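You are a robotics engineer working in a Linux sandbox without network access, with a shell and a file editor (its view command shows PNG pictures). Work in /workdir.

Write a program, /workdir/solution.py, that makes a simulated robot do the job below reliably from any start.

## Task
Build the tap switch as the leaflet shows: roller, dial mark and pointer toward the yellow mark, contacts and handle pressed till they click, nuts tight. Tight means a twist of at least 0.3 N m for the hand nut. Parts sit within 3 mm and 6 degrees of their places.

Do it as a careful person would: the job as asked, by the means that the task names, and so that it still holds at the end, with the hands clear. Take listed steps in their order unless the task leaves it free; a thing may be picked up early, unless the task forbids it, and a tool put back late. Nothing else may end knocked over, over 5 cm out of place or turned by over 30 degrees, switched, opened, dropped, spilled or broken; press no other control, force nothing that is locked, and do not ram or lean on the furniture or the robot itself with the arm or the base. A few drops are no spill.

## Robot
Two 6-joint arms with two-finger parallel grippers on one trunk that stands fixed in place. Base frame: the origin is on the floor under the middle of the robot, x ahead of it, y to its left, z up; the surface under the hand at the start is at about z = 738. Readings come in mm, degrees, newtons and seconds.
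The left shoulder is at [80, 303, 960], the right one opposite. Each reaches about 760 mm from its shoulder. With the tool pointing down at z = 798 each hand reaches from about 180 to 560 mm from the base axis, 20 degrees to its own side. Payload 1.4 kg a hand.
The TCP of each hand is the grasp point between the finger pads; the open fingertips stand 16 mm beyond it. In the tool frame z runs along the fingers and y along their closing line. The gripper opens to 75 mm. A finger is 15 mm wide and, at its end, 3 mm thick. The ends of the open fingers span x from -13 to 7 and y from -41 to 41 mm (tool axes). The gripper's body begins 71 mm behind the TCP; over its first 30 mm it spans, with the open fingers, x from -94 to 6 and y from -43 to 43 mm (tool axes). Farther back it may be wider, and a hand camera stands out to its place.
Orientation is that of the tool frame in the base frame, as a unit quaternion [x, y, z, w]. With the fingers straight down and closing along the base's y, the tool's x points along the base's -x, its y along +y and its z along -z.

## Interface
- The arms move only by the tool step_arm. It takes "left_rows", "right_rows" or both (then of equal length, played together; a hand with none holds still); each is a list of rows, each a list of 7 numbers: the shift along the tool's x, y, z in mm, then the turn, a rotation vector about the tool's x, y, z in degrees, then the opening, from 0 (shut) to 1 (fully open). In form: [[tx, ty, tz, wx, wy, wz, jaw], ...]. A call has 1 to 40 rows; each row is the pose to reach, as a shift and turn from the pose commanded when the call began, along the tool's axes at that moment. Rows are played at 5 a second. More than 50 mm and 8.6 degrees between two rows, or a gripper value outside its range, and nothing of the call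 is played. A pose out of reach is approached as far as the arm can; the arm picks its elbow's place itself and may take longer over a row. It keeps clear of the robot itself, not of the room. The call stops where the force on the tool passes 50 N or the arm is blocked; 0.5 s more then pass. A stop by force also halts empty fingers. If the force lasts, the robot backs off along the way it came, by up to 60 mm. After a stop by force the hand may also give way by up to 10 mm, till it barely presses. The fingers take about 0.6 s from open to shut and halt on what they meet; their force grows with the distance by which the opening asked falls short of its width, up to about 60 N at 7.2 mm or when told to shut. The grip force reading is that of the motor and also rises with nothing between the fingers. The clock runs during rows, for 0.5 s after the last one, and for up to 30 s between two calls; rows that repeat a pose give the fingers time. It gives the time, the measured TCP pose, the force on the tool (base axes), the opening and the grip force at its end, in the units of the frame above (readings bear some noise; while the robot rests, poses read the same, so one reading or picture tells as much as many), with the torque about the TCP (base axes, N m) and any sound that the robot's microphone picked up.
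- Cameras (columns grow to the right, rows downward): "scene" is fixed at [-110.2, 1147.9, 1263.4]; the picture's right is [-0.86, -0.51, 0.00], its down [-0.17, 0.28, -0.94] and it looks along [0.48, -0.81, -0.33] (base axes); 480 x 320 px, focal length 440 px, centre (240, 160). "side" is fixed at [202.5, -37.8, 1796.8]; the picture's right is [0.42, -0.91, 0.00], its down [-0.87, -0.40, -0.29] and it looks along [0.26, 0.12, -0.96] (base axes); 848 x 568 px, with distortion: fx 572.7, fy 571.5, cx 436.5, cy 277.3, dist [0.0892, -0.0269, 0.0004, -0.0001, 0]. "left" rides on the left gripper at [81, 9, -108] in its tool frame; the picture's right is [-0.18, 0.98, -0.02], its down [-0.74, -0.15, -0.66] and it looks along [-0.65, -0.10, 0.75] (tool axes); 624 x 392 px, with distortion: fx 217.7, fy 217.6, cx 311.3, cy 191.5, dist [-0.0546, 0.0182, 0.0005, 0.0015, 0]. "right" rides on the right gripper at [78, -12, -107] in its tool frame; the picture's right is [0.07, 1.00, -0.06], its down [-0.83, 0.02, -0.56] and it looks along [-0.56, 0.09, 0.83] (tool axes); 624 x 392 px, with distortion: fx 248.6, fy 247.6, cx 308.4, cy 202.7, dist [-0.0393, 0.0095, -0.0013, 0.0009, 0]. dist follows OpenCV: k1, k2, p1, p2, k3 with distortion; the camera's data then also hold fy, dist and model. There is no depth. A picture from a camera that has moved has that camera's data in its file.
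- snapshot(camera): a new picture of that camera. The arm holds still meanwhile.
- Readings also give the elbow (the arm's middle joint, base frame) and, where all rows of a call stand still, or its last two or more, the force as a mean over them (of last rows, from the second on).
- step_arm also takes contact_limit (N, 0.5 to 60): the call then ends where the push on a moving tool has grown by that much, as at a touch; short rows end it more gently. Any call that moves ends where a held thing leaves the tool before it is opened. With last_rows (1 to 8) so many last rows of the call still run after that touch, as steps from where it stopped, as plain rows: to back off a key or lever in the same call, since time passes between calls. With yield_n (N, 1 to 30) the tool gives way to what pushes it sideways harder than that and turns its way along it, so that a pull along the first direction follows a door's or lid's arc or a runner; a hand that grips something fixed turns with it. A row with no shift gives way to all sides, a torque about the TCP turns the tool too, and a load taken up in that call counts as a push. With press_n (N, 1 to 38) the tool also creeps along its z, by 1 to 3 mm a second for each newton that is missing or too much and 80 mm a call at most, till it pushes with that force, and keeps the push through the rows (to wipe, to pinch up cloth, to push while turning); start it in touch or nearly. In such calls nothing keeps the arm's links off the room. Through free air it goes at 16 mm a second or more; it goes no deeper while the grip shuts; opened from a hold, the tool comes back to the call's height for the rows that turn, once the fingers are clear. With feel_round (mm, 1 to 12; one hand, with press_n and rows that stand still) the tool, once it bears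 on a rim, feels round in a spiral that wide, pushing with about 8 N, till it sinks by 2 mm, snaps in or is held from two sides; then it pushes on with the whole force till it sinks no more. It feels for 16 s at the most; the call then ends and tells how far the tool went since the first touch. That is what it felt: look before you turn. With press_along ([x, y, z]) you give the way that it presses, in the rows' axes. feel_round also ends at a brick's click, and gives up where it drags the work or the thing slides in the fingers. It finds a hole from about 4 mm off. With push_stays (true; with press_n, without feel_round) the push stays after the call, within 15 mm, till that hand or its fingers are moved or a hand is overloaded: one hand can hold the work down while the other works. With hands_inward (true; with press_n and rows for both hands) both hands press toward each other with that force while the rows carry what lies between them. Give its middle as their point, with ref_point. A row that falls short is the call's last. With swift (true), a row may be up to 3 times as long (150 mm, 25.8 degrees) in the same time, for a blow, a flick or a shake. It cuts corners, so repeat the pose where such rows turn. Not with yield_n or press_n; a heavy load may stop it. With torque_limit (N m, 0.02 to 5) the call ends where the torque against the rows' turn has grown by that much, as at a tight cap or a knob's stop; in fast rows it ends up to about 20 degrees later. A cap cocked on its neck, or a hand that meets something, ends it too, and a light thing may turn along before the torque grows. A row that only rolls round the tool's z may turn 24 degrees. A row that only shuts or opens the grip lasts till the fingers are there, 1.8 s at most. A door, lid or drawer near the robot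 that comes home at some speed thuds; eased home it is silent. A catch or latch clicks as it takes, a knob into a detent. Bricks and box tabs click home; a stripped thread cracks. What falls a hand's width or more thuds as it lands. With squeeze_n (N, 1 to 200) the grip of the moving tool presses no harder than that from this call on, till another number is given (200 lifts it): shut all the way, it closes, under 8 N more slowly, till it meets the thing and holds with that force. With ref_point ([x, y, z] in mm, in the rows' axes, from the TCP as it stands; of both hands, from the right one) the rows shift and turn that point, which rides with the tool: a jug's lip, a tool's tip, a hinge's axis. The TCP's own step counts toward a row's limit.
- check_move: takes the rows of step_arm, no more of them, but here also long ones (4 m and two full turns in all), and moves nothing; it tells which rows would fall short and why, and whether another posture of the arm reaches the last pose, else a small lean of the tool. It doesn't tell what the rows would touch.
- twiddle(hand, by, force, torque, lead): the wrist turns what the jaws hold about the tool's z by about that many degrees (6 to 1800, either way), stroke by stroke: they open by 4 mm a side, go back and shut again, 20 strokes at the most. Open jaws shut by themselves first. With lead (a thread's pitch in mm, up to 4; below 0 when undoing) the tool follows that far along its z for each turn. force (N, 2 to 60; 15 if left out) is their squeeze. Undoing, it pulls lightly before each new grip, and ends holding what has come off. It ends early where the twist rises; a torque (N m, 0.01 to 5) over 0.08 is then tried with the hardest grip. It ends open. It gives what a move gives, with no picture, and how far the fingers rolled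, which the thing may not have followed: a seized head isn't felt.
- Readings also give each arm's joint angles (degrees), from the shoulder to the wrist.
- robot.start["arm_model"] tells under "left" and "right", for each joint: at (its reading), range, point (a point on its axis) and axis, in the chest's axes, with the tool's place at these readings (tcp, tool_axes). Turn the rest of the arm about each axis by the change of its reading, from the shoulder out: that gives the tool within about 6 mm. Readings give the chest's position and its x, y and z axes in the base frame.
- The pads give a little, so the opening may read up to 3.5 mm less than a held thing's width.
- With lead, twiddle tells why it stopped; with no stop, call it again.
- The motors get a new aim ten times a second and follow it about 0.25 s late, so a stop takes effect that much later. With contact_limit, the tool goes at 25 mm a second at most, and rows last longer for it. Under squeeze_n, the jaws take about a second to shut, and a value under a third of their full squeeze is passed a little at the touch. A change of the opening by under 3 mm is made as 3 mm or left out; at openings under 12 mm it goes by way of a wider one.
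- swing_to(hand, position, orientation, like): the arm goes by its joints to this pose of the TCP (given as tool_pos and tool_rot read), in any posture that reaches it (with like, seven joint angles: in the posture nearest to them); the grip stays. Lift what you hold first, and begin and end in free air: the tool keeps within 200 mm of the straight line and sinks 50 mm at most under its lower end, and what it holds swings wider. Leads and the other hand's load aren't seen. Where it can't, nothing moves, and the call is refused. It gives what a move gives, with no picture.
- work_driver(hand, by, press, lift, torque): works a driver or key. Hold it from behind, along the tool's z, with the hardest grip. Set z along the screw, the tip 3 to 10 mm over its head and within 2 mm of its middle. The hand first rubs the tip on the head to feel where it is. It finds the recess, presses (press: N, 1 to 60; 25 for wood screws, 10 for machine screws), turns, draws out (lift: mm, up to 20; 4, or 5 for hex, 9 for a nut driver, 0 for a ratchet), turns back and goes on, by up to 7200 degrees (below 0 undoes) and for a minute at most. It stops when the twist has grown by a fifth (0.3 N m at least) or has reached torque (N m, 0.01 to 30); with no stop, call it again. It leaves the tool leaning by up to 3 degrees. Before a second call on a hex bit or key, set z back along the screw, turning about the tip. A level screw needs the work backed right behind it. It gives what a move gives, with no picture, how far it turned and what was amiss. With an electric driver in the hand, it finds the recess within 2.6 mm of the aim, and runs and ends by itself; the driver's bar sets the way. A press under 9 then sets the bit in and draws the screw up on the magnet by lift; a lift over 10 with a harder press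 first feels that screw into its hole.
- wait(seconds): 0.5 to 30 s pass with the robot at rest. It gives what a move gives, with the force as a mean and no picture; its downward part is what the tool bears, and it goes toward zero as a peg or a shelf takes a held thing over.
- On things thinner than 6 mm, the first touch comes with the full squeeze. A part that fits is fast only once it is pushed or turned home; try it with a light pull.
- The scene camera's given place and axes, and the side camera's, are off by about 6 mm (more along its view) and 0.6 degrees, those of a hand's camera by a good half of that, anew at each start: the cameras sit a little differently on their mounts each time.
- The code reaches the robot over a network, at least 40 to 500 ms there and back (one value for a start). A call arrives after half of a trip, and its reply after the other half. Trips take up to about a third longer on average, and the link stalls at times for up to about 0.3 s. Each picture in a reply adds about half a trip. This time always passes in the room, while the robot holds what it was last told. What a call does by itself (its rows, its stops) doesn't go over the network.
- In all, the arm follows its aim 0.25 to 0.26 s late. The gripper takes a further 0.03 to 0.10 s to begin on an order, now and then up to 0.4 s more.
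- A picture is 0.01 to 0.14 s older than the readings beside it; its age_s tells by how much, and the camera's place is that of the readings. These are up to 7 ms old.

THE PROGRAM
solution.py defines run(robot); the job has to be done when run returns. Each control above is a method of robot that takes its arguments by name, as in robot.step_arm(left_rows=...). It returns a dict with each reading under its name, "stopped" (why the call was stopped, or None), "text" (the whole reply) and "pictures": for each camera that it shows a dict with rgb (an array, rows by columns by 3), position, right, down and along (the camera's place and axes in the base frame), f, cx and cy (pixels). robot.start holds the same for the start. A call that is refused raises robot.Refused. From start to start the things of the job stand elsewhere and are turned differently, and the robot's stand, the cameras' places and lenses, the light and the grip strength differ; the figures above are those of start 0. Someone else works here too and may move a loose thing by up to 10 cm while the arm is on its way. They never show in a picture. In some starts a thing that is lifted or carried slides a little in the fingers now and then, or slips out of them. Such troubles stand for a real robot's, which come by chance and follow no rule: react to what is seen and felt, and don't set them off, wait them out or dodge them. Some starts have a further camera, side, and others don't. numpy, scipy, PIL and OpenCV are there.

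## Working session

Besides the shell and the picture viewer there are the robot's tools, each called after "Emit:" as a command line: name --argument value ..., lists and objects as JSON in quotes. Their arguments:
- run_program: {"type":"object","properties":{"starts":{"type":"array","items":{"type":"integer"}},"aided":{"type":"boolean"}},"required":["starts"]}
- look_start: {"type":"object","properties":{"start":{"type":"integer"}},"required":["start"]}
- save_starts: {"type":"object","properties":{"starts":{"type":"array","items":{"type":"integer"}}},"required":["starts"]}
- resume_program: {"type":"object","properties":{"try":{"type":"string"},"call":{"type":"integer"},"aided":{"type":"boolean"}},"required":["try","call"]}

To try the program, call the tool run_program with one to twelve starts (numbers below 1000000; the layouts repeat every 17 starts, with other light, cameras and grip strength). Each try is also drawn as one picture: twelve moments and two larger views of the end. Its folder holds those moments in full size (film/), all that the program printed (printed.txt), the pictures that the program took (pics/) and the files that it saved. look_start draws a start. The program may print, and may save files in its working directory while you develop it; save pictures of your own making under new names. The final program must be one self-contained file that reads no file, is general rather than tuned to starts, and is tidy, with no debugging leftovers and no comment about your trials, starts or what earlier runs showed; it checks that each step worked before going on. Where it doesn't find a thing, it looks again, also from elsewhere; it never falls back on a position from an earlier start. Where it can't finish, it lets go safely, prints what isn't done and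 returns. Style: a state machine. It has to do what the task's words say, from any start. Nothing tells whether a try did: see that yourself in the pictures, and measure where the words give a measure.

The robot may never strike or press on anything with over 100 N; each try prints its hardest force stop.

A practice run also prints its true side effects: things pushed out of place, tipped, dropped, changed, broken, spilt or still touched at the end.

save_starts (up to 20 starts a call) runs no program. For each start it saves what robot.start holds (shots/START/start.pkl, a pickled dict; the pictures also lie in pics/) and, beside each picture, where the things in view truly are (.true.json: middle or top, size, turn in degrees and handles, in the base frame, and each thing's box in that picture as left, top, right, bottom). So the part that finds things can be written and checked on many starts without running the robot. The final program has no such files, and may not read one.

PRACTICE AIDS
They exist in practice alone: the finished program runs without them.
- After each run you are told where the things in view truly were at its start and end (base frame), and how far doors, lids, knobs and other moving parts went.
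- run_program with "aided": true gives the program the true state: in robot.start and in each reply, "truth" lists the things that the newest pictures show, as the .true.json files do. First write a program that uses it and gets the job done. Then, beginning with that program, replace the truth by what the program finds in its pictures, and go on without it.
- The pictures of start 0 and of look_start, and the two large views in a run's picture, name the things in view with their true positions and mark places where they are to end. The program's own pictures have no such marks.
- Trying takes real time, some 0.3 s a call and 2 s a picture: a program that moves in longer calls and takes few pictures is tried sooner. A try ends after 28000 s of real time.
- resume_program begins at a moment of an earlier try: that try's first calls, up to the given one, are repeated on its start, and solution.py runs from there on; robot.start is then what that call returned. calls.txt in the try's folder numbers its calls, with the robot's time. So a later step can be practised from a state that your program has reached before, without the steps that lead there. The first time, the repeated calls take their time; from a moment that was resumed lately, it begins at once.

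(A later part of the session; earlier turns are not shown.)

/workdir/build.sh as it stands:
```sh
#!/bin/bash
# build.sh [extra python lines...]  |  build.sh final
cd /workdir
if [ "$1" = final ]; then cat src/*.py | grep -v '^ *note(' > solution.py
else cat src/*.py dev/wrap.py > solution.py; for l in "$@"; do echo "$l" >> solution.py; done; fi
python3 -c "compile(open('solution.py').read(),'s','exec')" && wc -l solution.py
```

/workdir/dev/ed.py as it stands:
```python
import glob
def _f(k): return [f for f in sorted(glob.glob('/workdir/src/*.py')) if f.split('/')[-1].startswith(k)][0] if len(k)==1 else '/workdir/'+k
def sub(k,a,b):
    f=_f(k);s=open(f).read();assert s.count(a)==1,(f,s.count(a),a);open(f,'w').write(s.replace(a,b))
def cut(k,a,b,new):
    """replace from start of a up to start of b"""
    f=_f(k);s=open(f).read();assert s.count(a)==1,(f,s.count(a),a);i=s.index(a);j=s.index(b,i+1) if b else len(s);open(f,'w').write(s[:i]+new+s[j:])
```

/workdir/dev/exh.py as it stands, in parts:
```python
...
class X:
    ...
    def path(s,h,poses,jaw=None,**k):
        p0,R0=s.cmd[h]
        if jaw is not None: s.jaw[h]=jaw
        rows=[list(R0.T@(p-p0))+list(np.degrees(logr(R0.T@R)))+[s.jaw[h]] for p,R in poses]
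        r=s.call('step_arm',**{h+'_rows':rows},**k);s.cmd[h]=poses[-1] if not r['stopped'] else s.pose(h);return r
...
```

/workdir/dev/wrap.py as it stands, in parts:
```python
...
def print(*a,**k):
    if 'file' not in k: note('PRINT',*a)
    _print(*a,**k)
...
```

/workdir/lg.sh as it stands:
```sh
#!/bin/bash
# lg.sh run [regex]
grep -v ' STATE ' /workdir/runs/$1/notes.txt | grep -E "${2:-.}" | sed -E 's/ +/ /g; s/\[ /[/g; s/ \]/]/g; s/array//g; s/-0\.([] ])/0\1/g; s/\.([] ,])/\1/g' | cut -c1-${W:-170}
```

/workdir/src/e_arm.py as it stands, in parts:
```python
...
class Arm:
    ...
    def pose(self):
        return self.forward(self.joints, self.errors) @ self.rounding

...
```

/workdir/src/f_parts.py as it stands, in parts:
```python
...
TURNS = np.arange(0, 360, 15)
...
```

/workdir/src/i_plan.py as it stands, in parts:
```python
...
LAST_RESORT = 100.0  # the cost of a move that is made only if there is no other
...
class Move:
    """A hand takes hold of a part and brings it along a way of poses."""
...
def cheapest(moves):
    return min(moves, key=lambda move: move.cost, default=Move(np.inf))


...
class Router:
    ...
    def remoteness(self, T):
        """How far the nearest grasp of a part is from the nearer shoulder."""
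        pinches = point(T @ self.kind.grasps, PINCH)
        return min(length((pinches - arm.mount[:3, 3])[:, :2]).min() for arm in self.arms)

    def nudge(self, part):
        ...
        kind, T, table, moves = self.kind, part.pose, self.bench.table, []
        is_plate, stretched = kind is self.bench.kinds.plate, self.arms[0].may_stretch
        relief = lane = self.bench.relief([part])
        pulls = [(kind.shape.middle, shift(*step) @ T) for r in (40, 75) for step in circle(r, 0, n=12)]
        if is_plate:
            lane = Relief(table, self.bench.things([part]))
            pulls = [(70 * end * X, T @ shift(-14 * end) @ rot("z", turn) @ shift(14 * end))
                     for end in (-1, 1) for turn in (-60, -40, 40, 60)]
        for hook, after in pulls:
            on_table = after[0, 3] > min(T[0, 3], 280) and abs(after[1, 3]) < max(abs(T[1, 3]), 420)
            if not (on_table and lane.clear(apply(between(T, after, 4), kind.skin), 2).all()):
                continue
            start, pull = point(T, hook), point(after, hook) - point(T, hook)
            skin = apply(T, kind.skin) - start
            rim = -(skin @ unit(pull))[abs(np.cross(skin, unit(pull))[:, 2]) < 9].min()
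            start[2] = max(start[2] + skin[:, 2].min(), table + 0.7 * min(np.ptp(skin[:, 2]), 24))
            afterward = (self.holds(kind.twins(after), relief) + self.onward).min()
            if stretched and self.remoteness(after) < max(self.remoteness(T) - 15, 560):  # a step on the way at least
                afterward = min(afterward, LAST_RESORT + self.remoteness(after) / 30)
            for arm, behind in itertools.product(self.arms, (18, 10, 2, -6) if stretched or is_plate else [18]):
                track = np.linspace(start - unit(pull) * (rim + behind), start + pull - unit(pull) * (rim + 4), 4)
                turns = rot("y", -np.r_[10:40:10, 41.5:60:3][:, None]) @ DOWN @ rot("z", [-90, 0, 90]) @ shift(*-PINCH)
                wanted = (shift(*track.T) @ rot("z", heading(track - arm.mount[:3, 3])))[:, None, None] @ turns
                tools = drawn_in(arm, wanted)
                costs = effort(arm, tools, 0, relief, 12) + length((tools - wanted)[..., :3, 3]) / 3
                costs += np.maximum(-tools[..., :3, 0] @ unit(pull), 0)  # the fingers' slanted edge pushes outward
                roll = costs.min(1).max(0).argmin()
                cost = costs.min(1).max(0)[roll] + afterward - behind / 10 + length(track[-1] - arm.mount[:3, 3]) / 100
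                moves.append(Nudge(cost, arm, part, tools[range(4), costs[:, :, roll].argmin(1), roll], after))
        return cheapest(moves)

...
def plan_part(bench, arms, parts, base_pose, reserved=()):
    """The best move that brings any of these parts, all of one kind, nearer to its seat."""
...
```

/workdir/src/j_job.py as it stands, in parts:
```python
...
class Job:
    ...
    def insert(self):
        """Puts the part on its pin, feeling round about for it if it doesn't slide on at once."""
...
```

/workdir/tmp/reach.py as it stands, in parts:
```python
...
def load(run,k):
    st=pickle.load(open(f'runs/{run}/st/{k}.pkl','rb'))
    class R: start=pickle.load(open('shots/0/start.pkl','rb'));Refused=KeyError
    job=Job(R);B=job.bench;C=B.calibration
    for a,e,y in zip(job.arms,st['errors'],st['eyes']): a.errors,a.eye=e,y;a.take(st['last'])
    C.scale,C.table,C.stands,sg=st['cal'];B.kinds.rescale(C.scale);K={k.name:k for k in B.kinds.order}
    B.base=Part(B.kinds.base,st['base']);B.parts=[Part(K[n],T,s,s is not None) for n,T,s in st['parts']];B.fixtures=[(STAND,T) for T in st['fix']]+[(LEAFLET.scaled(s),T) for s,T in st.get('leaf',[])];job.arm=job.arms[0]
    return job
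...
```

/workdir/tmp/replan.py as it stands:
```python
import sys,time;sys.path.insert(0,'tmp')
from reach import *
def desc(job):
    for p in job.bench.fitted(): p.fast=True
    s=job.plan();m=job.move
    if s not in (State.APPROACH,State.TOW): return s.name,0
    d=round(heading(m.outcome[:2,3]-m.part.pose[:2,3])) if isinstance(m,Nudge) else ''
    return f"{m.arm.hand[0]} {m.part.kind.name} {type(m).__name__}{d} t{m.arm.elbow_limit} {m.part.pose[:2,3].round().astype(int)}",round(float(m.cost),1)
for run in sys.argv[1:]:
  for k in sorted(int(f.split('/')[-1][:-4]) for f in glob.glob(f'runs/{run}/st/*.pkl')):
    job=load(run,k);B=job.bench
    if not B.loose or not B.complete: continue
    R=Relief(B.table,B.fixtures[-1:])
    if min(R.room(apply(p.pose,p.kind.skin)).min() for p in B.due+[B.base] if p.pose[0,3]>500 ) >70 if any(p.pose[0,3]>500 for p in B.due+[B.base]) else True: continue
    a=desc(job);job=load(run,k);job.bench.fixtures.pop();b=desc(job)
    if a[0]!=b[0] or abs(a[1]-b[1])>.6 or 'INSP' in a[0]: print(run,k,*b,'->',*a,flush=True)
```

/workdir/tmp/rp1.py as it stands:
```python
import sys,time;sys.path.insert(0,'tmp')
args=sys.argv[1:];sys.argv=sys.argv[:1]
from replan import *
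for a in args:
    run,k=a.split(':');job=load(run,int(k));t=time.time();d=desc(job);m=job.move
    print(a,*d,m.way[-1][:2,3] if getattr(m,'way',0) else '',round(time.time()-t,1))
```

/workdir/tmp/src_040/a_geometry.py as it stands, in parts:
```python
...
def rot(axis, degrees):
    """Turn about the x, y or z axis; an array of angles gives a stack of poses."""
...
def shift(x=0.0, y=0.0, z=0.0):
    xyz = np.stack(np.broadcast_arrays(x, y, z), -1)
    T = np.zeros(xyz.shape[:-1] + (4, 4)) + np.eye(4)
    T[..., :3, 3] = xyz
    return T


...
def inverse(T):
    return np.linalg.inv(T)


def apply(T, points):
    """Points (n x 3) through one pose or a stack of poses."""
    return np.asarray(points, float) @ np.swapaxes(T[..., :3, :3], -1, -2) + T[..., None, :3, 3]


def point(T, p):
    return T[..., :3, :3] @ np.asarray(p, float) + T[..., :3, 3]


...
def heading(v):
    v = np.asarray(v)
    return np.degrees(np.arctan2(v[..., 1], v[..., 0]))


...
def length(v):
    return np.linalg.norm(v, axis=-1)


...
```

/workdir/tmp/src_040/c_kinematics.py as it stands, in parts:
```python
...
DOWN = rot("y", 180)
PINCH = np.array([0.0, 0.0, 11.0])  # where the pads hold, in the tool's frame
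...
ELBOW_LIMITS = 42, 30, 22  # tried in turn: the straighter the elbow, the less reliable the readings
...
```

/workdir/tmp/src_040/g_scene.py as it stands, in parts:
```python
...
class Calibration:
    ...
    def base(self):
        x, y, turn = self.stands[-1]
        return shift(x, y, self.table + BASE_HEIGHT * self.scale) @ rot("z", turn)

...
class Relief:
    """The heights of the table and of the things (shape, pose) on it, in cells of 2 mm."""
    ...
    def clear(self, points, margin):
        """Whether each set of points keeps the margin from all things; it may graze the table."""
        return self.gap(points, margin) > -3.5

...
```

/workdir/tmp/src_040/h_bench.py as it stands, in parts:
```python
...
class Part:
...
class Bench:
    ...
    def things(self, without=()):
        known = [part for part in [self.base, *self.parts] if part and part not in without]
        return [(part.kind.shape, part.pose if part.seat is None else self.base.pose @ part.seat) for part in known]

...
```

Emit:
run_program --starts '[238,239,240,241,242,243]' --aided true

```text
start 238: the program ran to its end; ended at 2219 s after 977 calls; force stops 0; side effects: none; picture: runs/049_start238/film.png
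truly, at the start (base frame, mm): tap switch base middle [348.0, 56.0, 788.0], turned -5.0 degrees; rotor middle [444.0, 317.0, 774.0], turned 35.0 degrees; spacer middle [474.0, 206.0, 762.0], turned 33.0 degrees; spacer middle [651.0, 394.0, 762.0], turned -96.0 degrees; dial plate middle [620.0, -209.0, 757.0], turned -87.0 degrees; fixed contact middle [512.0, 30.0, 746.0], turned -24.0 degrees; fixed contact middle [593.0, 98.0, 746.0], turned 93.0 degrees; fixed contact middle [496.0, 265.0, 746.0], turned 99.0 degrees; fixed contact middle [761.0, -179.0, 746.0], turned 177.0 degrees; fixed contact middle [378.0, 303.0, 746.0], turned -84.0 degrees; fixed contact middle [445.0, 252.0, 746.0], turned 118.0 degrees; hand nut middle [316.0, -211.0, 748.0], turned -130.0 degrees; hand nut middle [478.0, 472.0, 748.0], turned 45.0 degrees; pointer handle middle [410.0, -286.0, 751.0], turned -3.0 degrees
truly, at the end (base frame, mm): tap switch base middle [314.0, -2.0, 788.0], turned 27.0 degrees; rotor middle [444.0, 317.0, 774.0], turned 35.0 degrees; spacer middle [474.0, 205.0, 762.0], turned 33.0 degrees; spacer middle [651.0, 394.0, 762.0], turned -96.0 degrees; dial plate middle [306.0, -408.0, 743.0], turned 75.0 degrees; fixed contact middle [348.0, 15.0, 780.0], turned 68.0 degrees; fixed contact middle [279.0, -20.0, 780.0], turned 125.0 degrees; fixed contact middle [315.0, 36.0, 780.0], turned 145.0 degrees; fixed contact middle [794.0, -229.0, 746.0], turned 167.0 degrees; fixed contact middle [341.0, 102.0, 746.0], turned -63.0 degrees; fixed contact middle [281.0, 19.0, 780.0], turned -53.0 degrees; hand nut middle [316.0, -211.0, 748.0], turned -130.0 degrees; hand nut middle [478.0, 472.0, 748.0], turned 45.0 degrees; pointer handle middle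 [410.0, -286.0, 751.0], turned -3.0 degrees
INSERT: the left hand lost its hold
SET_DOWN: the left hand lost its hold
INSERT: the right hand lost its hold
PICK_UP: the fingers missed the contact
SET_DOWN: the left hand lost its hold
SET_DOWN: the right hand lost its hold
SET_DOWN: the right hand lost its hold
SET_DOWN: the right hand lost its hold
Not done: 2 x contact not fitted.
Not done: 1 x rotor not fitted.
Not done: 2 x spacer not fitted.
Not done: 1 x dial plate not fitted.
Not done: 2 x hand nut not fitted.
Not done: 1 x handle not fitted.

start 239: the program ran to its end; ended at 2346 s after 1191 calls; force stops 0; side effects: none; picture: runs/049_start239/film.png
truly, at the start (base frame, mm): tap switch base middle [540.0, -12.0, 793.0], turned -91.0 degrees; rotor middle [528.0, 187.0, 780.0], turned 167.0 degrees; spacer middle [382.0, 35.0, 769.0], turned -157.0 degrees; spacer middle [605.0, 271.0, 769.0], turned 79.0 degrees; dial plate middle [652.0, -269.0, 766.0], turned -84.0 degrees; fixed contact middle [613.0, 102.0, 755.0], turned 141.0 degrees; fixed contact middle [317.0, 227.0, 755.0], turned 0.0 degrees; fixed contact middle [431.0, 171.0, 755.0], turned -30.0 degrees; fixed contact middle [693.0, 97.0, 755.0], turned 146.0 degrees; fixed contact middle [547.0, 125.0, 755.0], turned -4.0 degrees; fixed contact middle [484.0, 240.0, 755.0], turned 3.0 degrees; hand nut middle [553.0, -248.0, 757.0], turned 156.0 degrees; hand nut middle [422.0, -99.0, 757.0], turned 15.0 degrees; pointer handle middle [381.0, -22.0, 760.0], turned -166.0 degrees
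truly, at the end (base frame, mm): tap switch base middle [326.0, 9.0, 793.0], turned 1.0 degrees; rotor middle [326.0, -3.0, 807.0], turned 4.0 degrees; spacer middle [255.0, 57.0, 795.0], turned -72.0 degrees; spacer middle [254.0, 8.0, 795.0], turned -20.0 degrees; dial plate middle [652.0, -269.0, 766.0], turned -84.0 degrees; fixed contact middle [344.0, -21.0, 786.0], turned 122.0 degrees; fixed contact middle [291.0, 9.0, 786.0], turned -125.0 degrees; fixed contact middle [308.0, 39.0, 786.0], turned 49.0 degrees; fixed contact middle [361.0, 9.0, 786.0], turned 72.0 degrees; fixed contact middle [343.0, 39.0, 786.0], turned -132.0 degrees; fixed contact middle [309.0, -22.0, 786.0], turned 160.0 degrees; hand nut middle [553.0, -248.0, 757.0], turned 156.0 degrees; hand nut middle [370.0, -149.0, 757.0], turned 19.0 degrees; pointer handle middle [270.0, -146.0, 760.0], turned 1.0 degrees
SET_DOWN: the left hand lost its hold
SET_DOWN: the left hand lost its hold
SET_DOWN: the left hand lost its hold
SET_DOWN: the left hand lost its hold
SET_DOWN: the left hand lost its hold
SET_DOWN: the left hand lost its hold
SET_DOWN: the left hand lost its hold
SET_DOWN: the right hand lost its hold
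SET_DOWN: the left hand lost its hold
INSERT: the left hand lost its hold
INSERT: the left hand lost its hold
INSERT: the left hand lost its hold
PICK_UP: the fingers missed the spacer
Not done: 1 x spacer not fitted.
Not done: 1 x dial plate not fitted.
Not done: 2 x hand nut not fitted.
Not done: 1 x handle not fitted.

start 240: the program ran to its end; ended at 1104 s after 564 calls; force stops 0; side effects: none; picture: runs/049_start240/film.png
truly, at the start (base frame, mm): tap switch base middle [539.0, -63.0, 781.0], turned -109.0 degrees; rotor middle [412.0, 217.0, 768.0], turned 58.0 degrees; spacer middle [405.0, 97.0, 757.0], turned 156.0 degrees; spacer middle [528.0, 157.0, 757.0], turned -156.0 degrees; dial plate middle [590.0, -295.0, 752.0], turned -91.0 degrees; fixed contact middle [414.0, 12.0, 741.0], turned 16.0 degrees; fixed contact middle [610.0, 87.0, 741.0], turned -142.0 degrees; fixed contact middle [451.0, 260.0, 741.0], turned 106.0 degrees; fixed contact middle [523.0, 280.0, 741.0], turned -122.0 degrees; fixed contact middle [565.0, 216.0, 741.0], turned 92.0 degrees; fixed contact middle [462.0, 374.0, 741.0], turned 152.0 degrees; hand nut middle [395.0, 279.0, 744.0], turned -36.0 degrees; hand nut middle [378.0, -65.0, 744.0], turned 3.0 degrees; pointer handle middle [410.0, -292.0, 747.0], turned 130.0 degrees
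truly, at the end (base frame, mm): tap switch base middle [340.0, 4.0, 781.0], turned 152.0 degrees; rotor middle [412.0, 217.0, 768.0], turned 58.0 degrees; spacer middle [405.0, 97.0, 757.0], turned 156.0 degrees; spacer middle [528.0, 157.0, 757.0], turned -156.0 degrees; dial plate middle [590.0, -295.0, 752.0], turned -91.0 degrees; fixed contact middle [339.0, 40.0, 774.0], turned -132.0 degrees; fixed contact middle [308.0, 21.0, 774.0], turned -152.0 degrees; fixed contact middle [341.0, -33.0, 774.0], turned 72.0 degrees; fixed contact middle [232.0, -80.0, 742.0], turned -111.0 degrees; fixed contact middle [372.0, -14.0, 774.0], turned 144.0 degrees; fixed contact middle [309.0, -16.0, 774.0], turned 34.0 degrees; hand nut middle [395.0, 279.0, 744.0], turned -36.0 degrees; hand nut middle [387.0, -218.0, 744.0], turned 17.0 degrees; pointer handle middle [410.0, -292.0, 747.0], turned 130.0 degrees
SET_DOWN: the left hand lost its hold
SET_DOWN: the right hand lost its hold
SET_DOWN: the right hand lost its hold
SET_DOWN: the right hand lost its hold
INSERT: the right hand lost its hold
SET_DOWN: the left hand lost its hold
SET_DOWN: the right hand lost its hold
SET_DOWN: the left hand lost its hold
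Not done: 1 x contact not fitted.
Not done: 1 x rotor not fitted.
Not done: 2 x spacer not fitted.
Not done: 1 x dial plate not fitted.
Not done: 2 x hand nut not fitted.
Not done: 1 x handle not fitted.

start 241: the program ran to its end; ended at 1879 s after 972 calls; force stops 0; side effects: none; picture: runs/049_start241/film.png
truly, at the start (base frame, mm): tap switch base middle [576.0, 246.0, 776.0], turned -92.0 degrees; rotor middle [482.0, 408.0, 764.0], turned 97.0 degrees; spacer middle [614.0, 382.0, 752.0], turned -177.0 degrees; spacer middle [499.0, -73.0, 752.0], turned 135.0 degrees; dial plate middle [687.0, -111.0, 749.0], turned -87.0 degrees; fixed contact middle [568.0, -187.0, 738.0], turned 70.0 degrees; fixed contact middle [469.0, 359.0, 738.0], turned 55.0 degrees; fixed contact middle [655.0, 420.0, 738.0], turned -37.0 degrees; fixed contact middle [610.0, -66.0, 738.0], turned 10.0 degrees; fixed contact middle [531.0, 397.0, 738.0], turned -85.0 degrees; fixed contact middle [504.0, -200.0, 738.0], turned -55.0 degrees; hand nut middle [520.0, 443.0, 740.0], turned 66.0 degrees; hand nut middle [395.0, 407.0, 740.0], turned 166.0 degrees; pointer handle middle [380.0, 72.0, 743.0], turned 56.0 degrees
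truly, at the end (base frame, mm): tap switch base middle [332.0, 6.0, 776.0], turned -146.0 degrees; rotor middle [325.0, 16.0, 790.0], turned -145.0 degrees; spacer middle [392.0, 46.0, 779.0], turned -153.0 degrees; spacer middle [273.0, -34.0, 779.0], turned 84.0 degrees; dial plate middle [333.0, 6.0, 804.0], turned -146.0 degrees; fixed contact middle [303.0, -13.0, 769.0], turned -15.0 degrees; fixed contact middle [301.0, 21.0, 769.0], turned 127.0 degrees; fixed contact middle [363.0, -9.0, 769.0], turned 98.0 degrees; fixed contact middle [361.0, 26.0, 769.0], turned -145.0 degrees; fixed contact middle [329.0, 41.0, 769.0], turned 30.0 degrees; fixed contact middle [334.0, -29.0, 769.0], turned 97.0 degrees; hand nut middle [391.0, 46.0, 816.0], turned 120.0 degrees; hand nut middle [273.0, -34.0, 816.0], turned -121.0 degrees; pointer handle middle [333.0, 5.0, 822.0], turned -146.0 degrees
SET_DOWN: the left hand lost its hold
SET_DOWN: the right hand lost its hold
SET_DOWN: the right hand lost its hold
INSERT: the left hand lost its hold
SET_DOWN: the left hand lost its hold
INSERT: the left hand lost its hold
INSERT: the right hand lost its hold
SET_DOWN: the right hand lost its hold
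SET_DOWN: the right hand lost its hold
SET_DOWN: the right hand lost its hold
SET_DOWN: the right hand lost its hold
INSERT: the right hand lost its hold
TIGHTEN: the fingers missed the hand nut
INSERT: the left hand lost its hold

start 242: the program ran to its end; ended at 1982 s after 1073 calls; force stops 0; side effects: none; picture: runs/049_start242/film.png
truly, at the start (base frame, mm): tap switch base middle [394.0, 123.0, 788.0], turned -177.0 degrees; rotor middle [347.0, -30.0, 775.0], turned 84.0 degrees; spacer middle [331.0, 308.0, 764.0], turned 76.0 degrees; spacer middle [512.0, 289.0, 764.0], turned -120.0 degrees; dial plate middle [675.0, -143.0, 760.0], turned -84.0 degrees; fixed contact middle [439.0, 278.0, 749.0], turned 173.0 degrees; fixed contact middle [581.0, 174.0, 749.0], turned -136.0 degrees; fixed contact middle [635.0, 142.0, 749.0], turned 3.0 degrees; fixed contact middle [386.0, 470.0, 749.0], turned 163.0 degrees; fixed contact middle [510.0, -135.0, 749.0], turned 110.0 degrees; fixed contact middle [553.0, 373.0, 749.0], turned 52.0 degrees; hand nut middle [497.0, 363.0, 751.0], turned 36.0 degrees; hand nut middle [682.0, 497.0, 751.0], turned 148.0 degrees; pointer handle middle [565.0, 86.0, 754.0], turned 68.0 degrees
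truly, at the end (base frame, mm): tap switch base middle [324.0, 9.0, 788.0], turned -117.0 degrees; rotor middle [312.0, 14.0, 802.0], turned -115.0 degrees; spacer middle [357.0, 75.0, 791.0], turned 97.0 degrees; spacer middle [290.0, -57.0, 791.0], turned -154.0 degrees; dial plate middle [323.0, 8.0, 817.0], turned -117.0 degrees; fixed contact middle [344.0, -21.0, 781.0], turned 112.0 degrees; fixed contact middle [340.0, 41.0, 781.0], turned 68.0 degrees; fixed contact middle [304.0, 39.0, 781.0], turned 131.0 degrees; fixed contact middle [288.0, 7.0, 781.0], turned -40.0 degrees; fixed contact middle [308.0, -23.0, 781.0], turned -75.0 degrees; fixed contact middle [360.0, 11.0, 781.0], turned -128.0 degrees; hand nut middle [357.0, 75.0, 830.0], turned 14.0 degrees; hand nut middle [291.0, -57.0, 830.0], turned -15.0 degrees; pointer handle middle [326.0, 8.0, 836.0], turned -117.0 degrees
SET_DOWN: the right hand lost its hold
SET_DOWN: the right hand lost its hold
INSERT: the left hand lost its hold
INSERT: the left hand lost its hold
SET_DOWN: the right hand lost its hold
SET_DOWN: the right hand lost its hold
SET_DOWN: the right hand lost its hold
INSERT: the left hand lost its hold
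SET_DOWN: the right hand lost its hold
SET_DOWN: the right hand lost its hold
SET_DOWN: the left hand lost its hold
SET_DOWN: the right hand lost its hold
INSERT: the right hand lost its hold
INSERT: the right hand lost its hold
INSERT: the right hand lost its hold
INSERT: the left hand lost its hold
SET_DOWN: the right hand lost its hold
SET_DOWN: the right hand lost its hold

start 243: the program ran to its end; ended at 2104 s after 1098 calls; force stops 0; side effects: none; picture: runs/049_start243/film.png
truly, at the start (base frame, mm): tap switch base middle [582.0, 60.0, 788.0], turned -68.0 degrees; rotor middle [649.0, 255.0, 775.0], turned 162.0 degrees; spacer middle [395.0, -193.0, 764.0], turned -131.0 degrees; spacer middle [445.0, 84.0, 764.0], turned 36.0 degrees; dial plate middle [660.0, -230.0, 760.0], turned -80.0 degrees; fixed contact middle [538.0, -139.0, 749.0], turned 138.0 degrees; fixed contact middle [685.0, 161.0, 749.0], turned -80.0 degrees; fixed contact middle [511.0, 259.0, 749.0], turned 3.0 degrees; fixed contact middle [458.0, 189.0, 749.0], turned -128.0 degrees; fixed contact middle [450.0, -116.0, 749.0], turned -9.0 degrees; fixed contact middle [409.0, 368.0, 749.0], turned -88.0 degrees; hand nut middle [419.0, 258.0, 751.0], turned 161.0 degrees; hand nut middle [550.0, -242.0, 751.0], turned -89.0 degrees; pointer handle middle [412.0, -35.0, 754.0], turned 153.0 degrees
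truly, at the end (base frame, mm): tap switch base middle [332.0, -5.0, 788.0], turned -166.0 degrees; rotor middle [328.0, 8.0, 802.0], turned -166.0 degrees; spacer middle [402.0, 12.0, 790.0], turned 69.0 degrees; spacer middle [261.0, -22.0, 790.0], turned -74.0 degrees; dial plate middle [331.0, -5.0, 816.0], turned -166.0 degrees; fixed contact middle [297.0, -13.0, 781.0], turned 24.0 degrees; fixed contact middle [356.0, -30.0, 781.0], turned 167.0 degrees; fixed contact middle [342.0, 29.0, 781.0], turned 52.0 degrees; fixed contact middle [307.0, 21.0, 781.0], turned 48.0 degrees; fixed contact middle [322.0, -38.0, 781.0], turned -48.0 degrees; fixed contact middle [366.0, 4.0, 781.0], turned -133.0 degrees; hand nut middle [261.0, -22.0, 829.0], turned -73.0 degrees; hand nut middle [402.0, 12.0, 829.0], turned -95.0 degrees; pointer handle middle [332.0, -6.0, 835.0], turned -167.0 degrees
SET_DOWN: the left hand lost its hold
SET_DOWN: the left hand lost its hold
INSERT: the left hand lost its hold
SET_DOWN: the left hand lost its hold
INSERT: the right hand lost its hold
SET_DOWN: the right hand lost its hold
SET_DOWN: the left hand lost its hold
SET_DOWN: the left hand lost its hold
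INSERT: the right hand lost its hold
INSERT: the right hand lost its hold
INSERT: the left hand lost its hold
INSERT: the right hand lost its hold
INSERT: the left hand lost its hold
INSERT: the right hand lost its hold
SET_DOWN: the left hand lost its hold
INSERT: the left hand lost its hold
```

```bash
cd /workdir && W=200 ./lg.sh 049_start238 'Move|Nudge|DROP|PRINT|inspected|towed' | cut -c1-170; echo; W=200 ./lg.sh 049_start240 | tail -14; echo;  W=200 ./lg.sh 049_start239 | grep -A28 -m1 "INSERT: the left hand lost" >/dev/null; W=200 ./lg.sh 049_start239 | grep -B8 -A8 "missed the spacer"
```

```text
115 184s towed [1 0.9 -4.5 -0.6 -0.6 -2.4] 7.7 [325 0] 29.4 F[-0.8, -2.7, -3.0] [([314.0, -2.0, 788.0], 27.0, 0)]
137 254s left contact Move 2.6 90.3 100.0 [389.5 315.9 745.8] [-0.3 1.4 0 0 0 -0.6] [ov2]
147 274s left contact Move 1.5 86.7 100.0 [382.8 207.4 745.8] [3.4 -1.8 0 0 0 -0.3] [ov5]
157 294s left contact Move 0.1 87.8 100.0 [270.2 141.3 738.5] [0.7 1.8 0 0 0 7.6] [ov8]
159 299s DROP contact 20
161 304s PRINT INSERT: the left hand lost its hold
171 324s left contact Move 2.6 89.4 100.0 [511.2 254 745.8] [0.1 2.1 0 0 0 0.4] [ov9]
181 345s left contact Move 1.5 88.3 100.0 [380.2 206.3 745.8] [1.7 -2.2 0 0 0 -0.5] [ov12]
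191 368s left contact Move 0.1 85.0 100.0 [260.7 140.4 738.5] [1 2 0 0 0 6.7] [ov15]
206 402s left contact Move 2.8 78.7 100.0 [452.7 262.4 745.8] [1.1 0.9 0 0 0 1.1] [ov18]
208 407s DROP contact 8
210 410s PRINT SET_DOWN: the left hand lost its hold
249 494s left contact Move 1.5 88.5 100.0 [376.3 231.8 745.8] [-1.8 0.2 0 0 0 -0.1] [ov19]
259 521s left contact Move 0.1 82.7 100.0 [260.4 141.2 738.5] [1.3 2.2 0 0 0 -8] [ov22]
273 550s left contact Move 2.8 78.0 100.0 [514.2 34.7 745.8] [-0.2 -0.7 0 0 0 1.2] [ov25]
284 580s right contact Move 1.5 83.6 100.0 [365.7 -128.1 745.8] [2.5 -0.5 0 0 0 0.5] [ov28]
294 601s right contact Move 0.1 85.5 100.0 [479.9 -141.2 738.5] [0.7 -1.1 0 0 0 4.9] [ov31]
297 607s DROP contact 5
299 609s PRINT INSERT: the right hand lost its hold
309 630s right contact Move 2.7 85.3 100.0 [360.9 -90.1 745.8] [-0.7 1.1 0 0 0 -0.2] [ov32]
321 661s left contact Move 1.7 88.4 100.0 [488.1 -130.4 745.8] [-0.9 1.5 0 -0.2 0 -0.2] [ov35]
331 687s left contact Move 0.1 84.7 100.0 [260.9 139.3 738.5] [1.7 0.9 0 0 0 9.7] [ov38]
346 723s left contact Move 3.6 88.8 100.0 [608.9 85.2 745.8] [0 0.4 0 0.2 0 0.6] [ov41]
348 729s PRINT PICK_UP: the fingers missed the contact
356 747s left contact Move 3.7 87.2 100.0 [639 41.4 745.8] [-2.1 -1.4 0 0.3 0 0] [ov42]
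366 768s left contact Move 1.5 87.4 100.0 [377.9 220.7 745.8] [0.5 0.6 0 0 0 -0.2] [ov45]
368 773s DROP contact 7
370 776s PRINT SET_DOWN: the left hand lost its hold
380 799s left contact Move 1.5 86.7 100.0 [321.9 209.8 745.8] [0.9 -1.2 0 0 0 -0.3] [ov46]
390 821s left contact Move 0.1 85.6 100.0 [264.7 141 738.5] [5.1 1.3 0 0 0 -4.9] [ov49]
404 853s left contact Nudge 7.1 81.1 100.0 [310.1 82.9 745.8] [2.4 1.7 0 0 0 0.3] [ov52]
414 882s right contact Nudge 11.4 83.3 100.0 [787.4 -178.8 745.8] [-6 3.1 0 0 -0.2 1.5] [ov53]
422 905s right contact Nudge 12.6 85.3 100.0 [785.5 -179 745.8] [-3.7 1.5 0 0 -0.2 0.9] [ov54]
430 928s right dial plate Nudge 5.7 69.2 35.1 [633.5 -208.6 753.8] [-0.1 1.8 0.6 0.4 -0.4 0.4] [ov55]
438 953s right dial plate Move 2.0 82.9 100.0 [634.5 -200.2 753.4] [-0.4 -1.4 -0.2 0.5 -0.2 0.4] [ov56]
440 958s DROP dial plate 8
442 961s PRINT SET_DOWN: the right hand lost its hold
452 985s right dial plate Move 1.7 87.1 96.3 [612.1 -227.1 753.2] [0 -1.8 -0.4 1.7 0.3 0.3] [ov57]
463 1012s right contact Nudge 7.4 82.1 100.0 [734.7 -208.7 745.8] [-1.7 0.4 0 0.1 0.2 0.2] [ov60]
471 1035s right contact Move 2.3 85.6 100.0 [723.9 -239.8 745.8] [-1.8 -0.5 0 -0.1 -0.2 0.4] [ov61]
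473 1040s DROP contact 1
475 1041s PRINT SET_DOWN: the right hand lost its hold
485 1062s right contact Move 2.4 83.3 100.0 [722.1 -239.2 745.8] [-3.5 -2.4 0 -0.1 -0.3 -0.8] [ov62]
487 1067s DROP contact 8
489 1070s PRINT SET_DOWN: the right hand lost its hold
562 1233s right contact Move 3.0 18.3 100.0 [538.5 -534.3 745.8] [0 0 0 0 0 0] [ov63]
941 2133s inspected contact 73.3 [341.6 95.9 745.8] [-0.8 1.1 0 0 0 -1]
944 2144s inspected contact 38.0 [761.7 -46.3 745.8] [0 0 0 0 0 0]
975 2206s PRINT Not done: 2 x contact not fitted.
975 2206s PRINT Not done: 1 x rotor not fitted.
975 2206s PRINT Not done: 2 x spacer not fitted.
975 2206s PRINT Not done: 1 x dial plate not fitted.
975 2206s PRINT Not done: 2 x hand nut not fitted.
975 2206s PRINT Not done: 1 x handle not fitted.

552 1051s down [0.1 0.7 0.3 -0.1 0.1 -0.1]
553 1053s gripped 13.0 14.2 [-0.4 1.2 -0.8 0.1 0.1 -0.1]
555 1057s in hand 69.2 68.6 38.3 [-1.4 -0.1 0.2 0 -1 0] 13.0 [ov62]
555 1057s base 84.9 61.7 [-0.8 0.2 -1 -0.3 0.1 0.1] [ov63]
557 1060s lower 5.3 [0.2 0.4 5.2 0.4 -0.2 0.1]
558 1062s lower -3 [0.3 0.7 0.5 0.3 -0.2 0.1]
558 1062s tried 0 [0.3 0.7 0.5 0.3 -0.2 0.1]
561 1066s PRINT Not done: 1 x contact not fitted.
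561 1066s PRINT Not done: 1 x rotor not fitted.
561 1066s PRINT Not done: 2 x spacer not fitted.
561 1066s PRINT Not done: 1 x dial plate not fitted.
561 1066s PRINT Not done: 2 x hand nut not fitted.
561 1066s PRINT Not done: 1 x handle not fitted.
564 1104s cpu 80.3 MB 288

1051 2044s spacer [(0.56, ([737, 220, 758]), 0.0), (0.48, ([727, 71, 758]), 0.0), (0.46, ([727, 60, 758]), 0.0)]
1076 2093s spacer [(0.69, ([254, 89, 747]), 1.0), (0.5, ([737, 264, 758]), 0.0), (0.5, ([738, 222, 758]), -0.0)]
1076 2093s spacer [(0.69, ([254, 89, 747]), 1.0), (0.5, ([737, 264, 758]), 0.0), (0.5, ([738, 222, 758]), -0.0)]
1080 2106s spacer [(0.87, ([244, 91, 747]), 1.0), (0.33, ([672, 36, 747]), 1.0), (0.28, ([263, -78, 747]), 1.0)]
1082 2112s right spacer Move 0.1 32.6 72.0 [251.3 77.1 747.3] [7 -14.3 0 0 0 0.9] [ov103]
1084 2115s right spacer Move 1.7 33.0 87.0 [252.5 90.1 747.3] [1.2 13 0 0 0 -0.1] [ov104]
1085 2118s down [-0.7 0.6 1.4 0.1 -0.1 0]
1086 2120s gripped 0.0 21.3 [-0.5 0.2 -0.5 0.1 0 -0.1]
1086 2120s PRINT PICK_UP: the fingers missed the spacer
1092 2130s spacer [(0.82, ([230, 89, 747]), 1.0), (0.57, ([227, 90, 747]), 1.0), (0.55, ([252, 99, 747]), 1.0)]
1095 2144s left spacer Move 0.2 14.7 91.4 [229.7 88.8 747.3] [0 0 0 0 0 0] [ov105]
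1099 2153s spacer [(0.54, ([742, 197, 758]), 0.0), (0.52, ([758, 105, 758]), -0.0), (0.47, ([738, 105, 758]), 0.0)]
1099 2153s spacer [(0.54, ([742, 197, 758]), 0.0), (0.52, ([758, 105, 758]), -0.0), (0.47, ([738, 105, 758]), 0.0)]
1101 2160s spacer [(0.58, ([741, 198, 758]), 0.0), (0.51, ([758, 105, 758]), -0.0), (0.49, ([742, 98, 758]), 0.0)]
1101 2160s spacer [(0.58, ([741, 198, 758]), 0.0), (0.51, ([758, 105, 758]), -0.0), (0.49, ([742, 98, 758]), 0.0)]
1126 2204s spacer [(0.44, ([753, 175, 758]), 0.0), (0.43, ([621, -261, 758]), 0.0), (0.41, ([770, -68, 758]), -0.0)]
1126 2204s spacer [(0.44, ([753, 175, 758]), 0.0), (0.43, ([621, -261, 758]), 0.0), (0.41, ([770, -68, 758]), -0.0)]
```

```bash
cd /workdir && cat > tmp/cov.py <<'E'
import sys,time;sys.path.insert(0,'tmp')
from reach import *
cv2.setNumThreads(1)
mode,N=sys.argv[1],int(sys.argv[2]);rng=np.random.default_rng(1)
job=load('049_start240',561);B=job.bench;K=B.kinds
bad=0;t0=time.time();tm=0;nn=0
for i in range(N):
    kind=[K.contact,K.contact,K.contact,K.rotor,K.spacer,K.plate,K.nut,K.handle][i%8]
    B.base.pose=shift(325+rng.normal()*10,rng.normal()*10,B.base.pose[2,3])@rot('z',rng.uniform(0,360))
    B.parts=[Part(k,B.base.pose@s,s,True) for k in K.order[:K.order.index(kind)] for s in k.seats]
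    B.parts+=[Part(kind,B.base.pose@s,s,True) for s in kind.seats[1:]]
    rest=kind.rests[-1] if kind is K.plate else kind.rests[0 if kind is K.contact else rng.integers(len(kind.rests))]
    R=Relief(B.table,B.things()+B.fixtures);half=K.base.shape.corners.max(0)[:2]
    def dist(T): return length(np.maximum(abs(apply(inverse(B.base.pose)@T,kind.skin)[:,:2])-half,0)).min()
    while True:
        O=rot('z',rng.uniform(0,360))@shift(*-point(rest,kind.shape.middle)[:2])@rest
        if mode=='base':
            a=rng.uniform(0,6.283);d=np.array([np.cos(a),np.sin(a)])
            if rng.random()<.5: O=rot('z',heading(B.base.pose[:2,0])+90*rng.integers(4))@shift(*-point(rest,kind.shape.middle)[:2])@rest
            for r in np.arange(60,260,1.):
                T=shift(*(B.base.pose[:2,3]+r*d),B.table)@O
                if dist(T)>0.5: break
        elif mode=='near': T=shift(rng.uniform(205,270),rng.uniform(-450,450),B.table)@O
        else: T=shift(rng.uniform(270,700),rng.uniform(-520,520),B.table)@O
        sk=apply(T,kind.skin)
        if sk[:,0].min()>192 and (mode=='base' or R.clear(sk,2)): break
    p=Part(kind,T);B.parts.append(p);m=Move(np.inf);t=time.time()
    for lim in ELBOW_LIMITS:
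        if m.cost>LAST_RESORT:
            for a in job.arms: a.elbow_limit=lim
            m=cheapest([m,plan_part(B,job.arms,[p],B.base.pose)])
    tm=max(tm,time.time()-t);nn+=isinstance(m,Nudge) and m.cost<np.inf
    if m.cost==np.inf:
        bad+=1;print(i,kind.name,point(T,kind.shape.middle)[:2].round(),round(T[2,2]),end=' | ',flush=True)
print('\n',mode,'bad',bad,'of',N,'nudges',nn,'time',round(time.time()-t0),'max',round(tm,1))
E
(python3 tmp/cov.py base 64 > tmp/c1.txt &  python3 tmp/cov.py near 64 > tmp/c2.txt; python3 tmp/cov.py any 64 >> tmp/c2.txt; wait); cat tmp/c1.txt tmp/c2.txt
```

```text
1 contact [224. -22.] 0 | 2 contact [233.  58.] 0 | 8 contact [260. -97.] 0 | 10 contact [259. -31.] 0 | 12 spacer [247.  50.] 0 | 14 hand nut [245.  37.] 1 | 16 contact [ 288. -113.] 0 | 18 contact [326.  91.] 0 | 23 handle [ 271. -126.] 0 | 27 rotor [243. -79.] 0 | 31 handle [ 263. -111.] 0 | 34 contact [274. -81.] 0 | 36 spacer [ 254. -102.] 0 | 40 contact [380.  49.] 0 | 42 contact [409.  18.] 0 | 44 spacer [219. -64.] 0 | 46 hand nut [432.  16.] 0 | 47 handle [299. 100.] 1 | 49 contact [225.  30.] 0 | 50 contact [230. -13.] 0 | 55 handle [259.  72.] 0 | 56 contact [227.  97.] 0 | 57 contact [315.  99.] 0 | 59 rotor [241. -73.] 0 | 62 hand nut [217. -46.] 0 | 
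 base bad 25 of 64 nudges 8 time 65 max 3.1
0 contact [225. -69.] 0 | 7 handle [215. -16.] 0 | 11 rotor [ 232. -355.] 0 | 17 contact [225. -94.] 0 | 26 contact [215.   9.] 0 | 27 rotor [234. 412.] 0 | 35 rotor [ 229. -397.] 0 | 36 spacer [223.  69.] 0 | 38 hand nut [221.  -5.] 1 | 47 handle [252. 331.] 0 | 51 rotor [ 242. -332.] 0 | 
 near bad 11 of 64 nudges 6 time 48 max 2.6

 any bad 0 of 64 nudges 7 time 38 max 1.8
```

View /workdir/runs/049_start240/film.png

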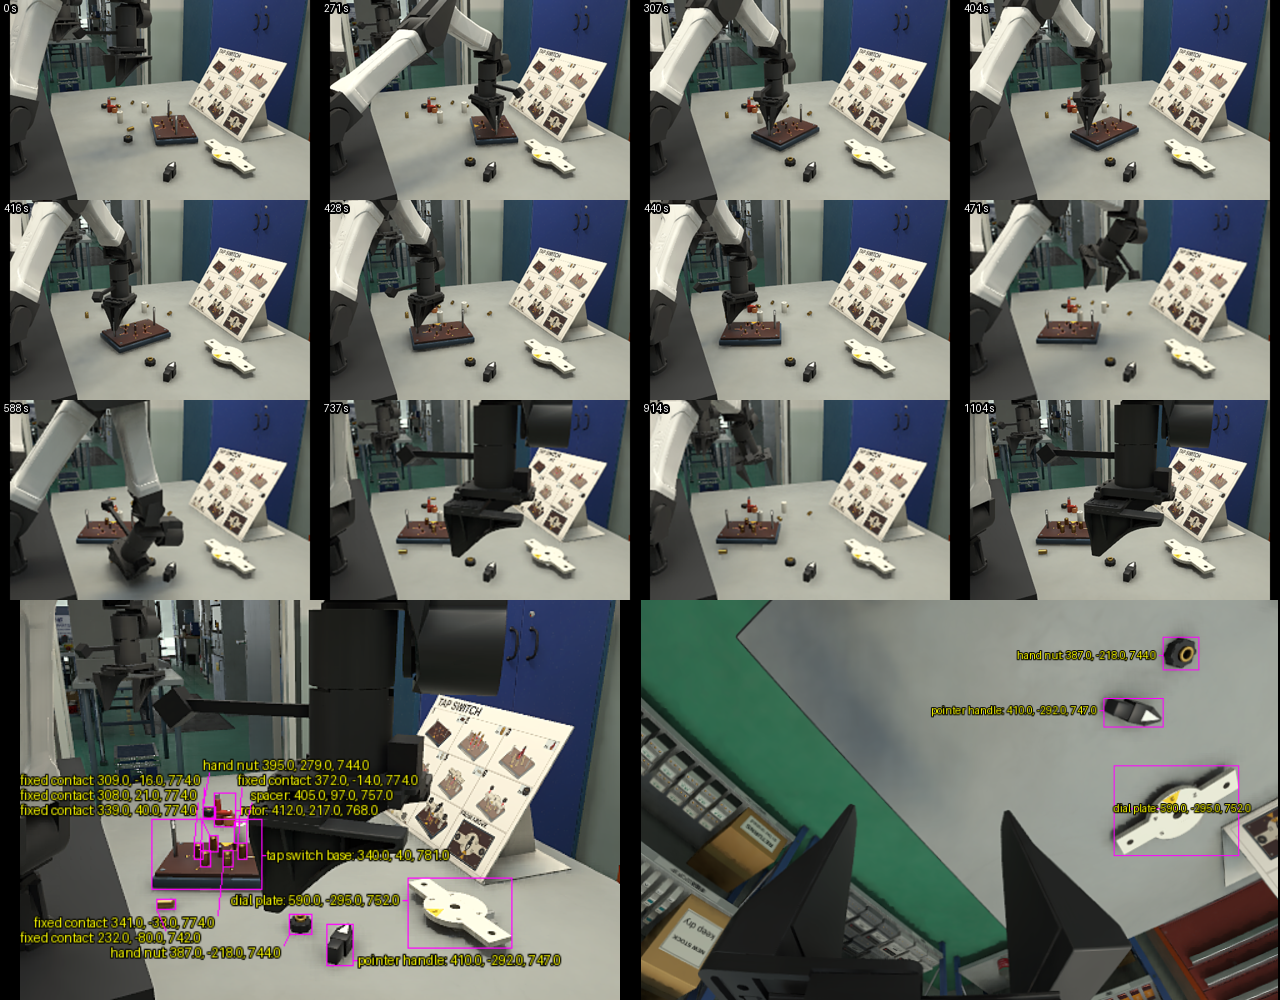

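```bash
cd /workdir && cp -r src tmp/src_049 && grep -n -A6 "^def between" src/a_geometry.py; cat > tmp/e.py <<'E'
import sys;sys.path.insert(0,'dev')
from ed import *
sub('i','''        for hook, after in pulls:
''','''        tilts, stances = np.r_[10:40:10, 41.5:60:3], DOWN @ rot("z", [-90, 0, 90])
        if stretched and self.remoteness(T) < 500:  # it is not too far, so the hand has to get at it in a tight spot
            tilts, stances = np.r_[-20:40:15], np.vstack(rot("x", [[-25], [0], [25]]) @ DOWN @ rot("z", TURNS[::2]))
        turns = rot("y", -tilts[:, None]) @ stances @ shift(*-PINCH)
        for hook, after in pulls:
''')
sub('i','''                turns = rot("y", -np.r_[10:40:10, 41.5:60:3][:, None]) @ DOWN @ rot("z", [-90, 0, 90]) @ shift(*-PINCH)
''','')
sub('i','''            for arm, behind in itertools.product(self.arms, (18, 10, 2, -6) if stretched or is_plate else [18]):
''','''            gaps = () if afterward == np.inf else (18, 10, 2, -6) if stretched or is_plate else [18]
            for arm, behind in itertools.product(self.arms, gaps):
''')
E
python3 tmp/e.py; (python3 tmp/cov.py base 64 > tmp/c1.txt &  python3 tmp/cov.py near 64 > tmp/c2.txt; wait); cat tmp/c1.txt tmp/c2.txt
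```

```text
92:def between(A, B, count):
93-    """Poses in even steps from A (left out) to B."""
94-    return np.array([nudged(A, difference(B, A) * (i + 1) / count) for i in range(count)])
1 contact [224. -22.] 0 | 2 contact [233.  58.] 0 | 8 contact [260. -97.] 0 | 10 contact [259. -31.] 0 | 14 hand nut [245.  37.] 1 | 36 spacer [ 254. -102.] 0 | 44 spacer [219. -64.] 0 | 49 contact [225.  30.] 0 | 50 contact [230. -13.] 0 | 55 handle [259.  72.] 0 | 62 hand nut [217. -46.] 0 | 
 base bad 11 of 64 nudges 22 time 88 max 4.3
7 handle [215. -16.] 0 | 38 hand nut [221.  -5.] 1 | 
 near bad 2 of 64 nudges 15 time 67 max 3.7
```

```bash
cd /workdir && ls runs/049_start238/st | tr '\n' ' '; python3 tmp/rp1.py 049_start240:561 049_start238:941; ./build.sh "RESUME=('049_start240',561)" "STOP=lambda job: len(job.bench.fitted())>5"
```

```text
134.pkl 145.pkl 155.pkl 165.pkl 169.pkl 179.pkl 189.pkl 204.pkl 214.pkl 220.pkl 246.pkl 257.pkl 271.pkl 281.pkl 292.pkl 303.pkl 307.pkl 317.pkl 329.pkl 344.pkl 350.pkl 354.pkl 364.pkl 374.pkl 378.pkl 388.pkl 402.pkl 410.pkl 420.pkl 428.pkl 436.pkl 446.pkl 450.pkl 461.pkl 469.pkl 479.pkl 483.pkl 493.pkl 499.pkl 51.pkl 525.pkl 531.pkl 556.pkl 560.pkl 568.pkl 593.pkl 599.pkl 624.pkl 630.pkl 655.pkl 661.pkl 686.pkl 692.pkl 717.pkl 723.pkl 748.pkl 754.pkl 779.pkl 785.pkl 810.pkl 817.pkl 842.pkl 848.pkl 873.pkl 879.pkl 904.pkl 910.pkl 935.pkl 939.pkl 944.pkl 950.pkl 975.pkl 049_start240:561 r contact Nudge-60 t22 [203 -80] 5.7  4.0
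2071 solution.pyTraceback (most recent call last):
  File "/workdir/tmp/rp1.py", line 5, in <module>
    run,k=a.split(':');job=load(run,int(k));t=time.time();d=desc(job);m=job.move
                           ~~~~^^^^^^^^^^^^
  File "/workdir/tmp/reach.py", line 6, in load
    st=pickle.load(open(f'runs/{run}/st/{k}.pkl','rb'))
                   ~~~~^^^^^^^^^^^^^^^^^^^^^^^^^^^^^^^
FileNotFoundError: [Errno 2] No such file or directory: 'runs/049_start238/st/941.pkl'
```

Emit:
resume_program --try "049_start240" --call 561

```text
start 240: the program ran to its end; ended at 1168 s after 46 calls; force stops 0; side effects: none; picture: runs/050_start240/film.png
truly, at the start (base frame, mm): tap switch base middle [539.0, -63.0, 781.0], turned -109.0 degrees; rotor middle [412.0, 217.0, 768.0], turned 58.0 degrees; spacer middle [405.0, 97.0, 757.0], turned 156.0 degrees; spacer middle [528.0, 157.0, 757.0], turned -156.0 degrees; dial plate middle [590.0, -295.0, 752.0], turned -91.0 degrees; fixed contact middle [414.0, 12.0, 741.0], turned 16.0 degrees; fixed contact middle [610.0, 87.0, 741.0], turned -142.0 degrees; fixed contact middle [451.0, 260.0, 741.0], turned 106.0 degrees; fixed contact middle [523.0, 280.0, 741.0], turned -122.0 degrees; fixed contact middle [565.0, 216.0, 741.0], turned 92.0 degrees; fixed contact middle [462.0, 374.0, 741.0], turned 152.0 degrees; hand nut middle [395.0, 279.0, 744.0], turned -36.0 degrees; hand nut middle [378.0, -65.0, 744.0], turned 3.0 degrees; pointer handle middle [410.0, -292.0, 747.0], turned 130.0 degrees
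truly, at the end (base frame, mm): tap switch base middle [340.0, 3.0, 781.0], turned 152.0 degrees; rotor middle [412.0, 217.0, 768.0], turned 58.0 degrees; spacer middle [405.0, 97.0, 757.0], turned 156.0 degrees; spacer middle [528.0, 157.0, 757.0], turned -156.0 degrees; dial plate middle [590.0, -295.0, 752.0], turned -91.0 degrees; fixed contact middle [339.0, 40.0, 774.0], turned -132.0 degrees; fixed contact middle [308.0, 20.0, 774.0], turned -152.0 degrees; fixed contact middle [341.0, -33.0, 774.0], turned 71.0 degrees; fixed contact middle [371.0, 23.0, 774.0], turned -1.0 degrees; fixed contact middle [372.0, -14.0, 774.0], turned 144.0 degrees; fixed contact middle [309.0, -16.0, 774.0], turned 34.0 degrees; hand nut middle [395.0, 279.0, 744.0], turned -36.0 degrees; hand nut middle [387.0, -218.0, 744.0], turned 17.0 degrees; pointer handle middle [410.0, -292.0, 747.0], turned 130.0 degrees; leaflet middle [809.0, -47.0, 858.0], turned -97.0 degrees
```

```bash
cd /workdir && W=200 ./lg.sh 050_start240 'Move|Nudge|DROP|PRINT|inspected|towed|contact' | cut -c1-170; python3 tmp/rp1.py 049_start238:939 049_start238:410
```

```text
569 1085s right contact Nudge 5.7 81.4 54.3 [203.4 -81.3 743.8] [0.6 -0.8 0 0 0 0.6] [ov1]
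575 1100s contact [(1.15, ([227, -152, 744]), -0.0)]
577 1104s right contact Move 3.0 83.9 100.0 [226.1 -153.6 743.8] [-1.3 -1.2 0 0 0 -0.5] [ov2]
585 1119s cling contact 35.3 80.3 84.3 [ov4]
587 1128s right contact Move 1.7 85.9 100.0 [468.1 93.5 743.8] [-1.1 2.1 0 0.2 0.1 0.5] [ov5]
595 1146s cling contact 40.7 100.0 86.8 [ov7]
597 1149s right contact Move 0.1 83.1 100.0 [271.6 -148.1 736.9] [0.6 0.5 0 0 0 7.2] [ov8]
049_start238:939 l contact Nudge120 t22 [342  95] 7.4  4.4
049_start238:410 r contact Nudge180 t22 [ 793 -182] 11.3  4.9
```

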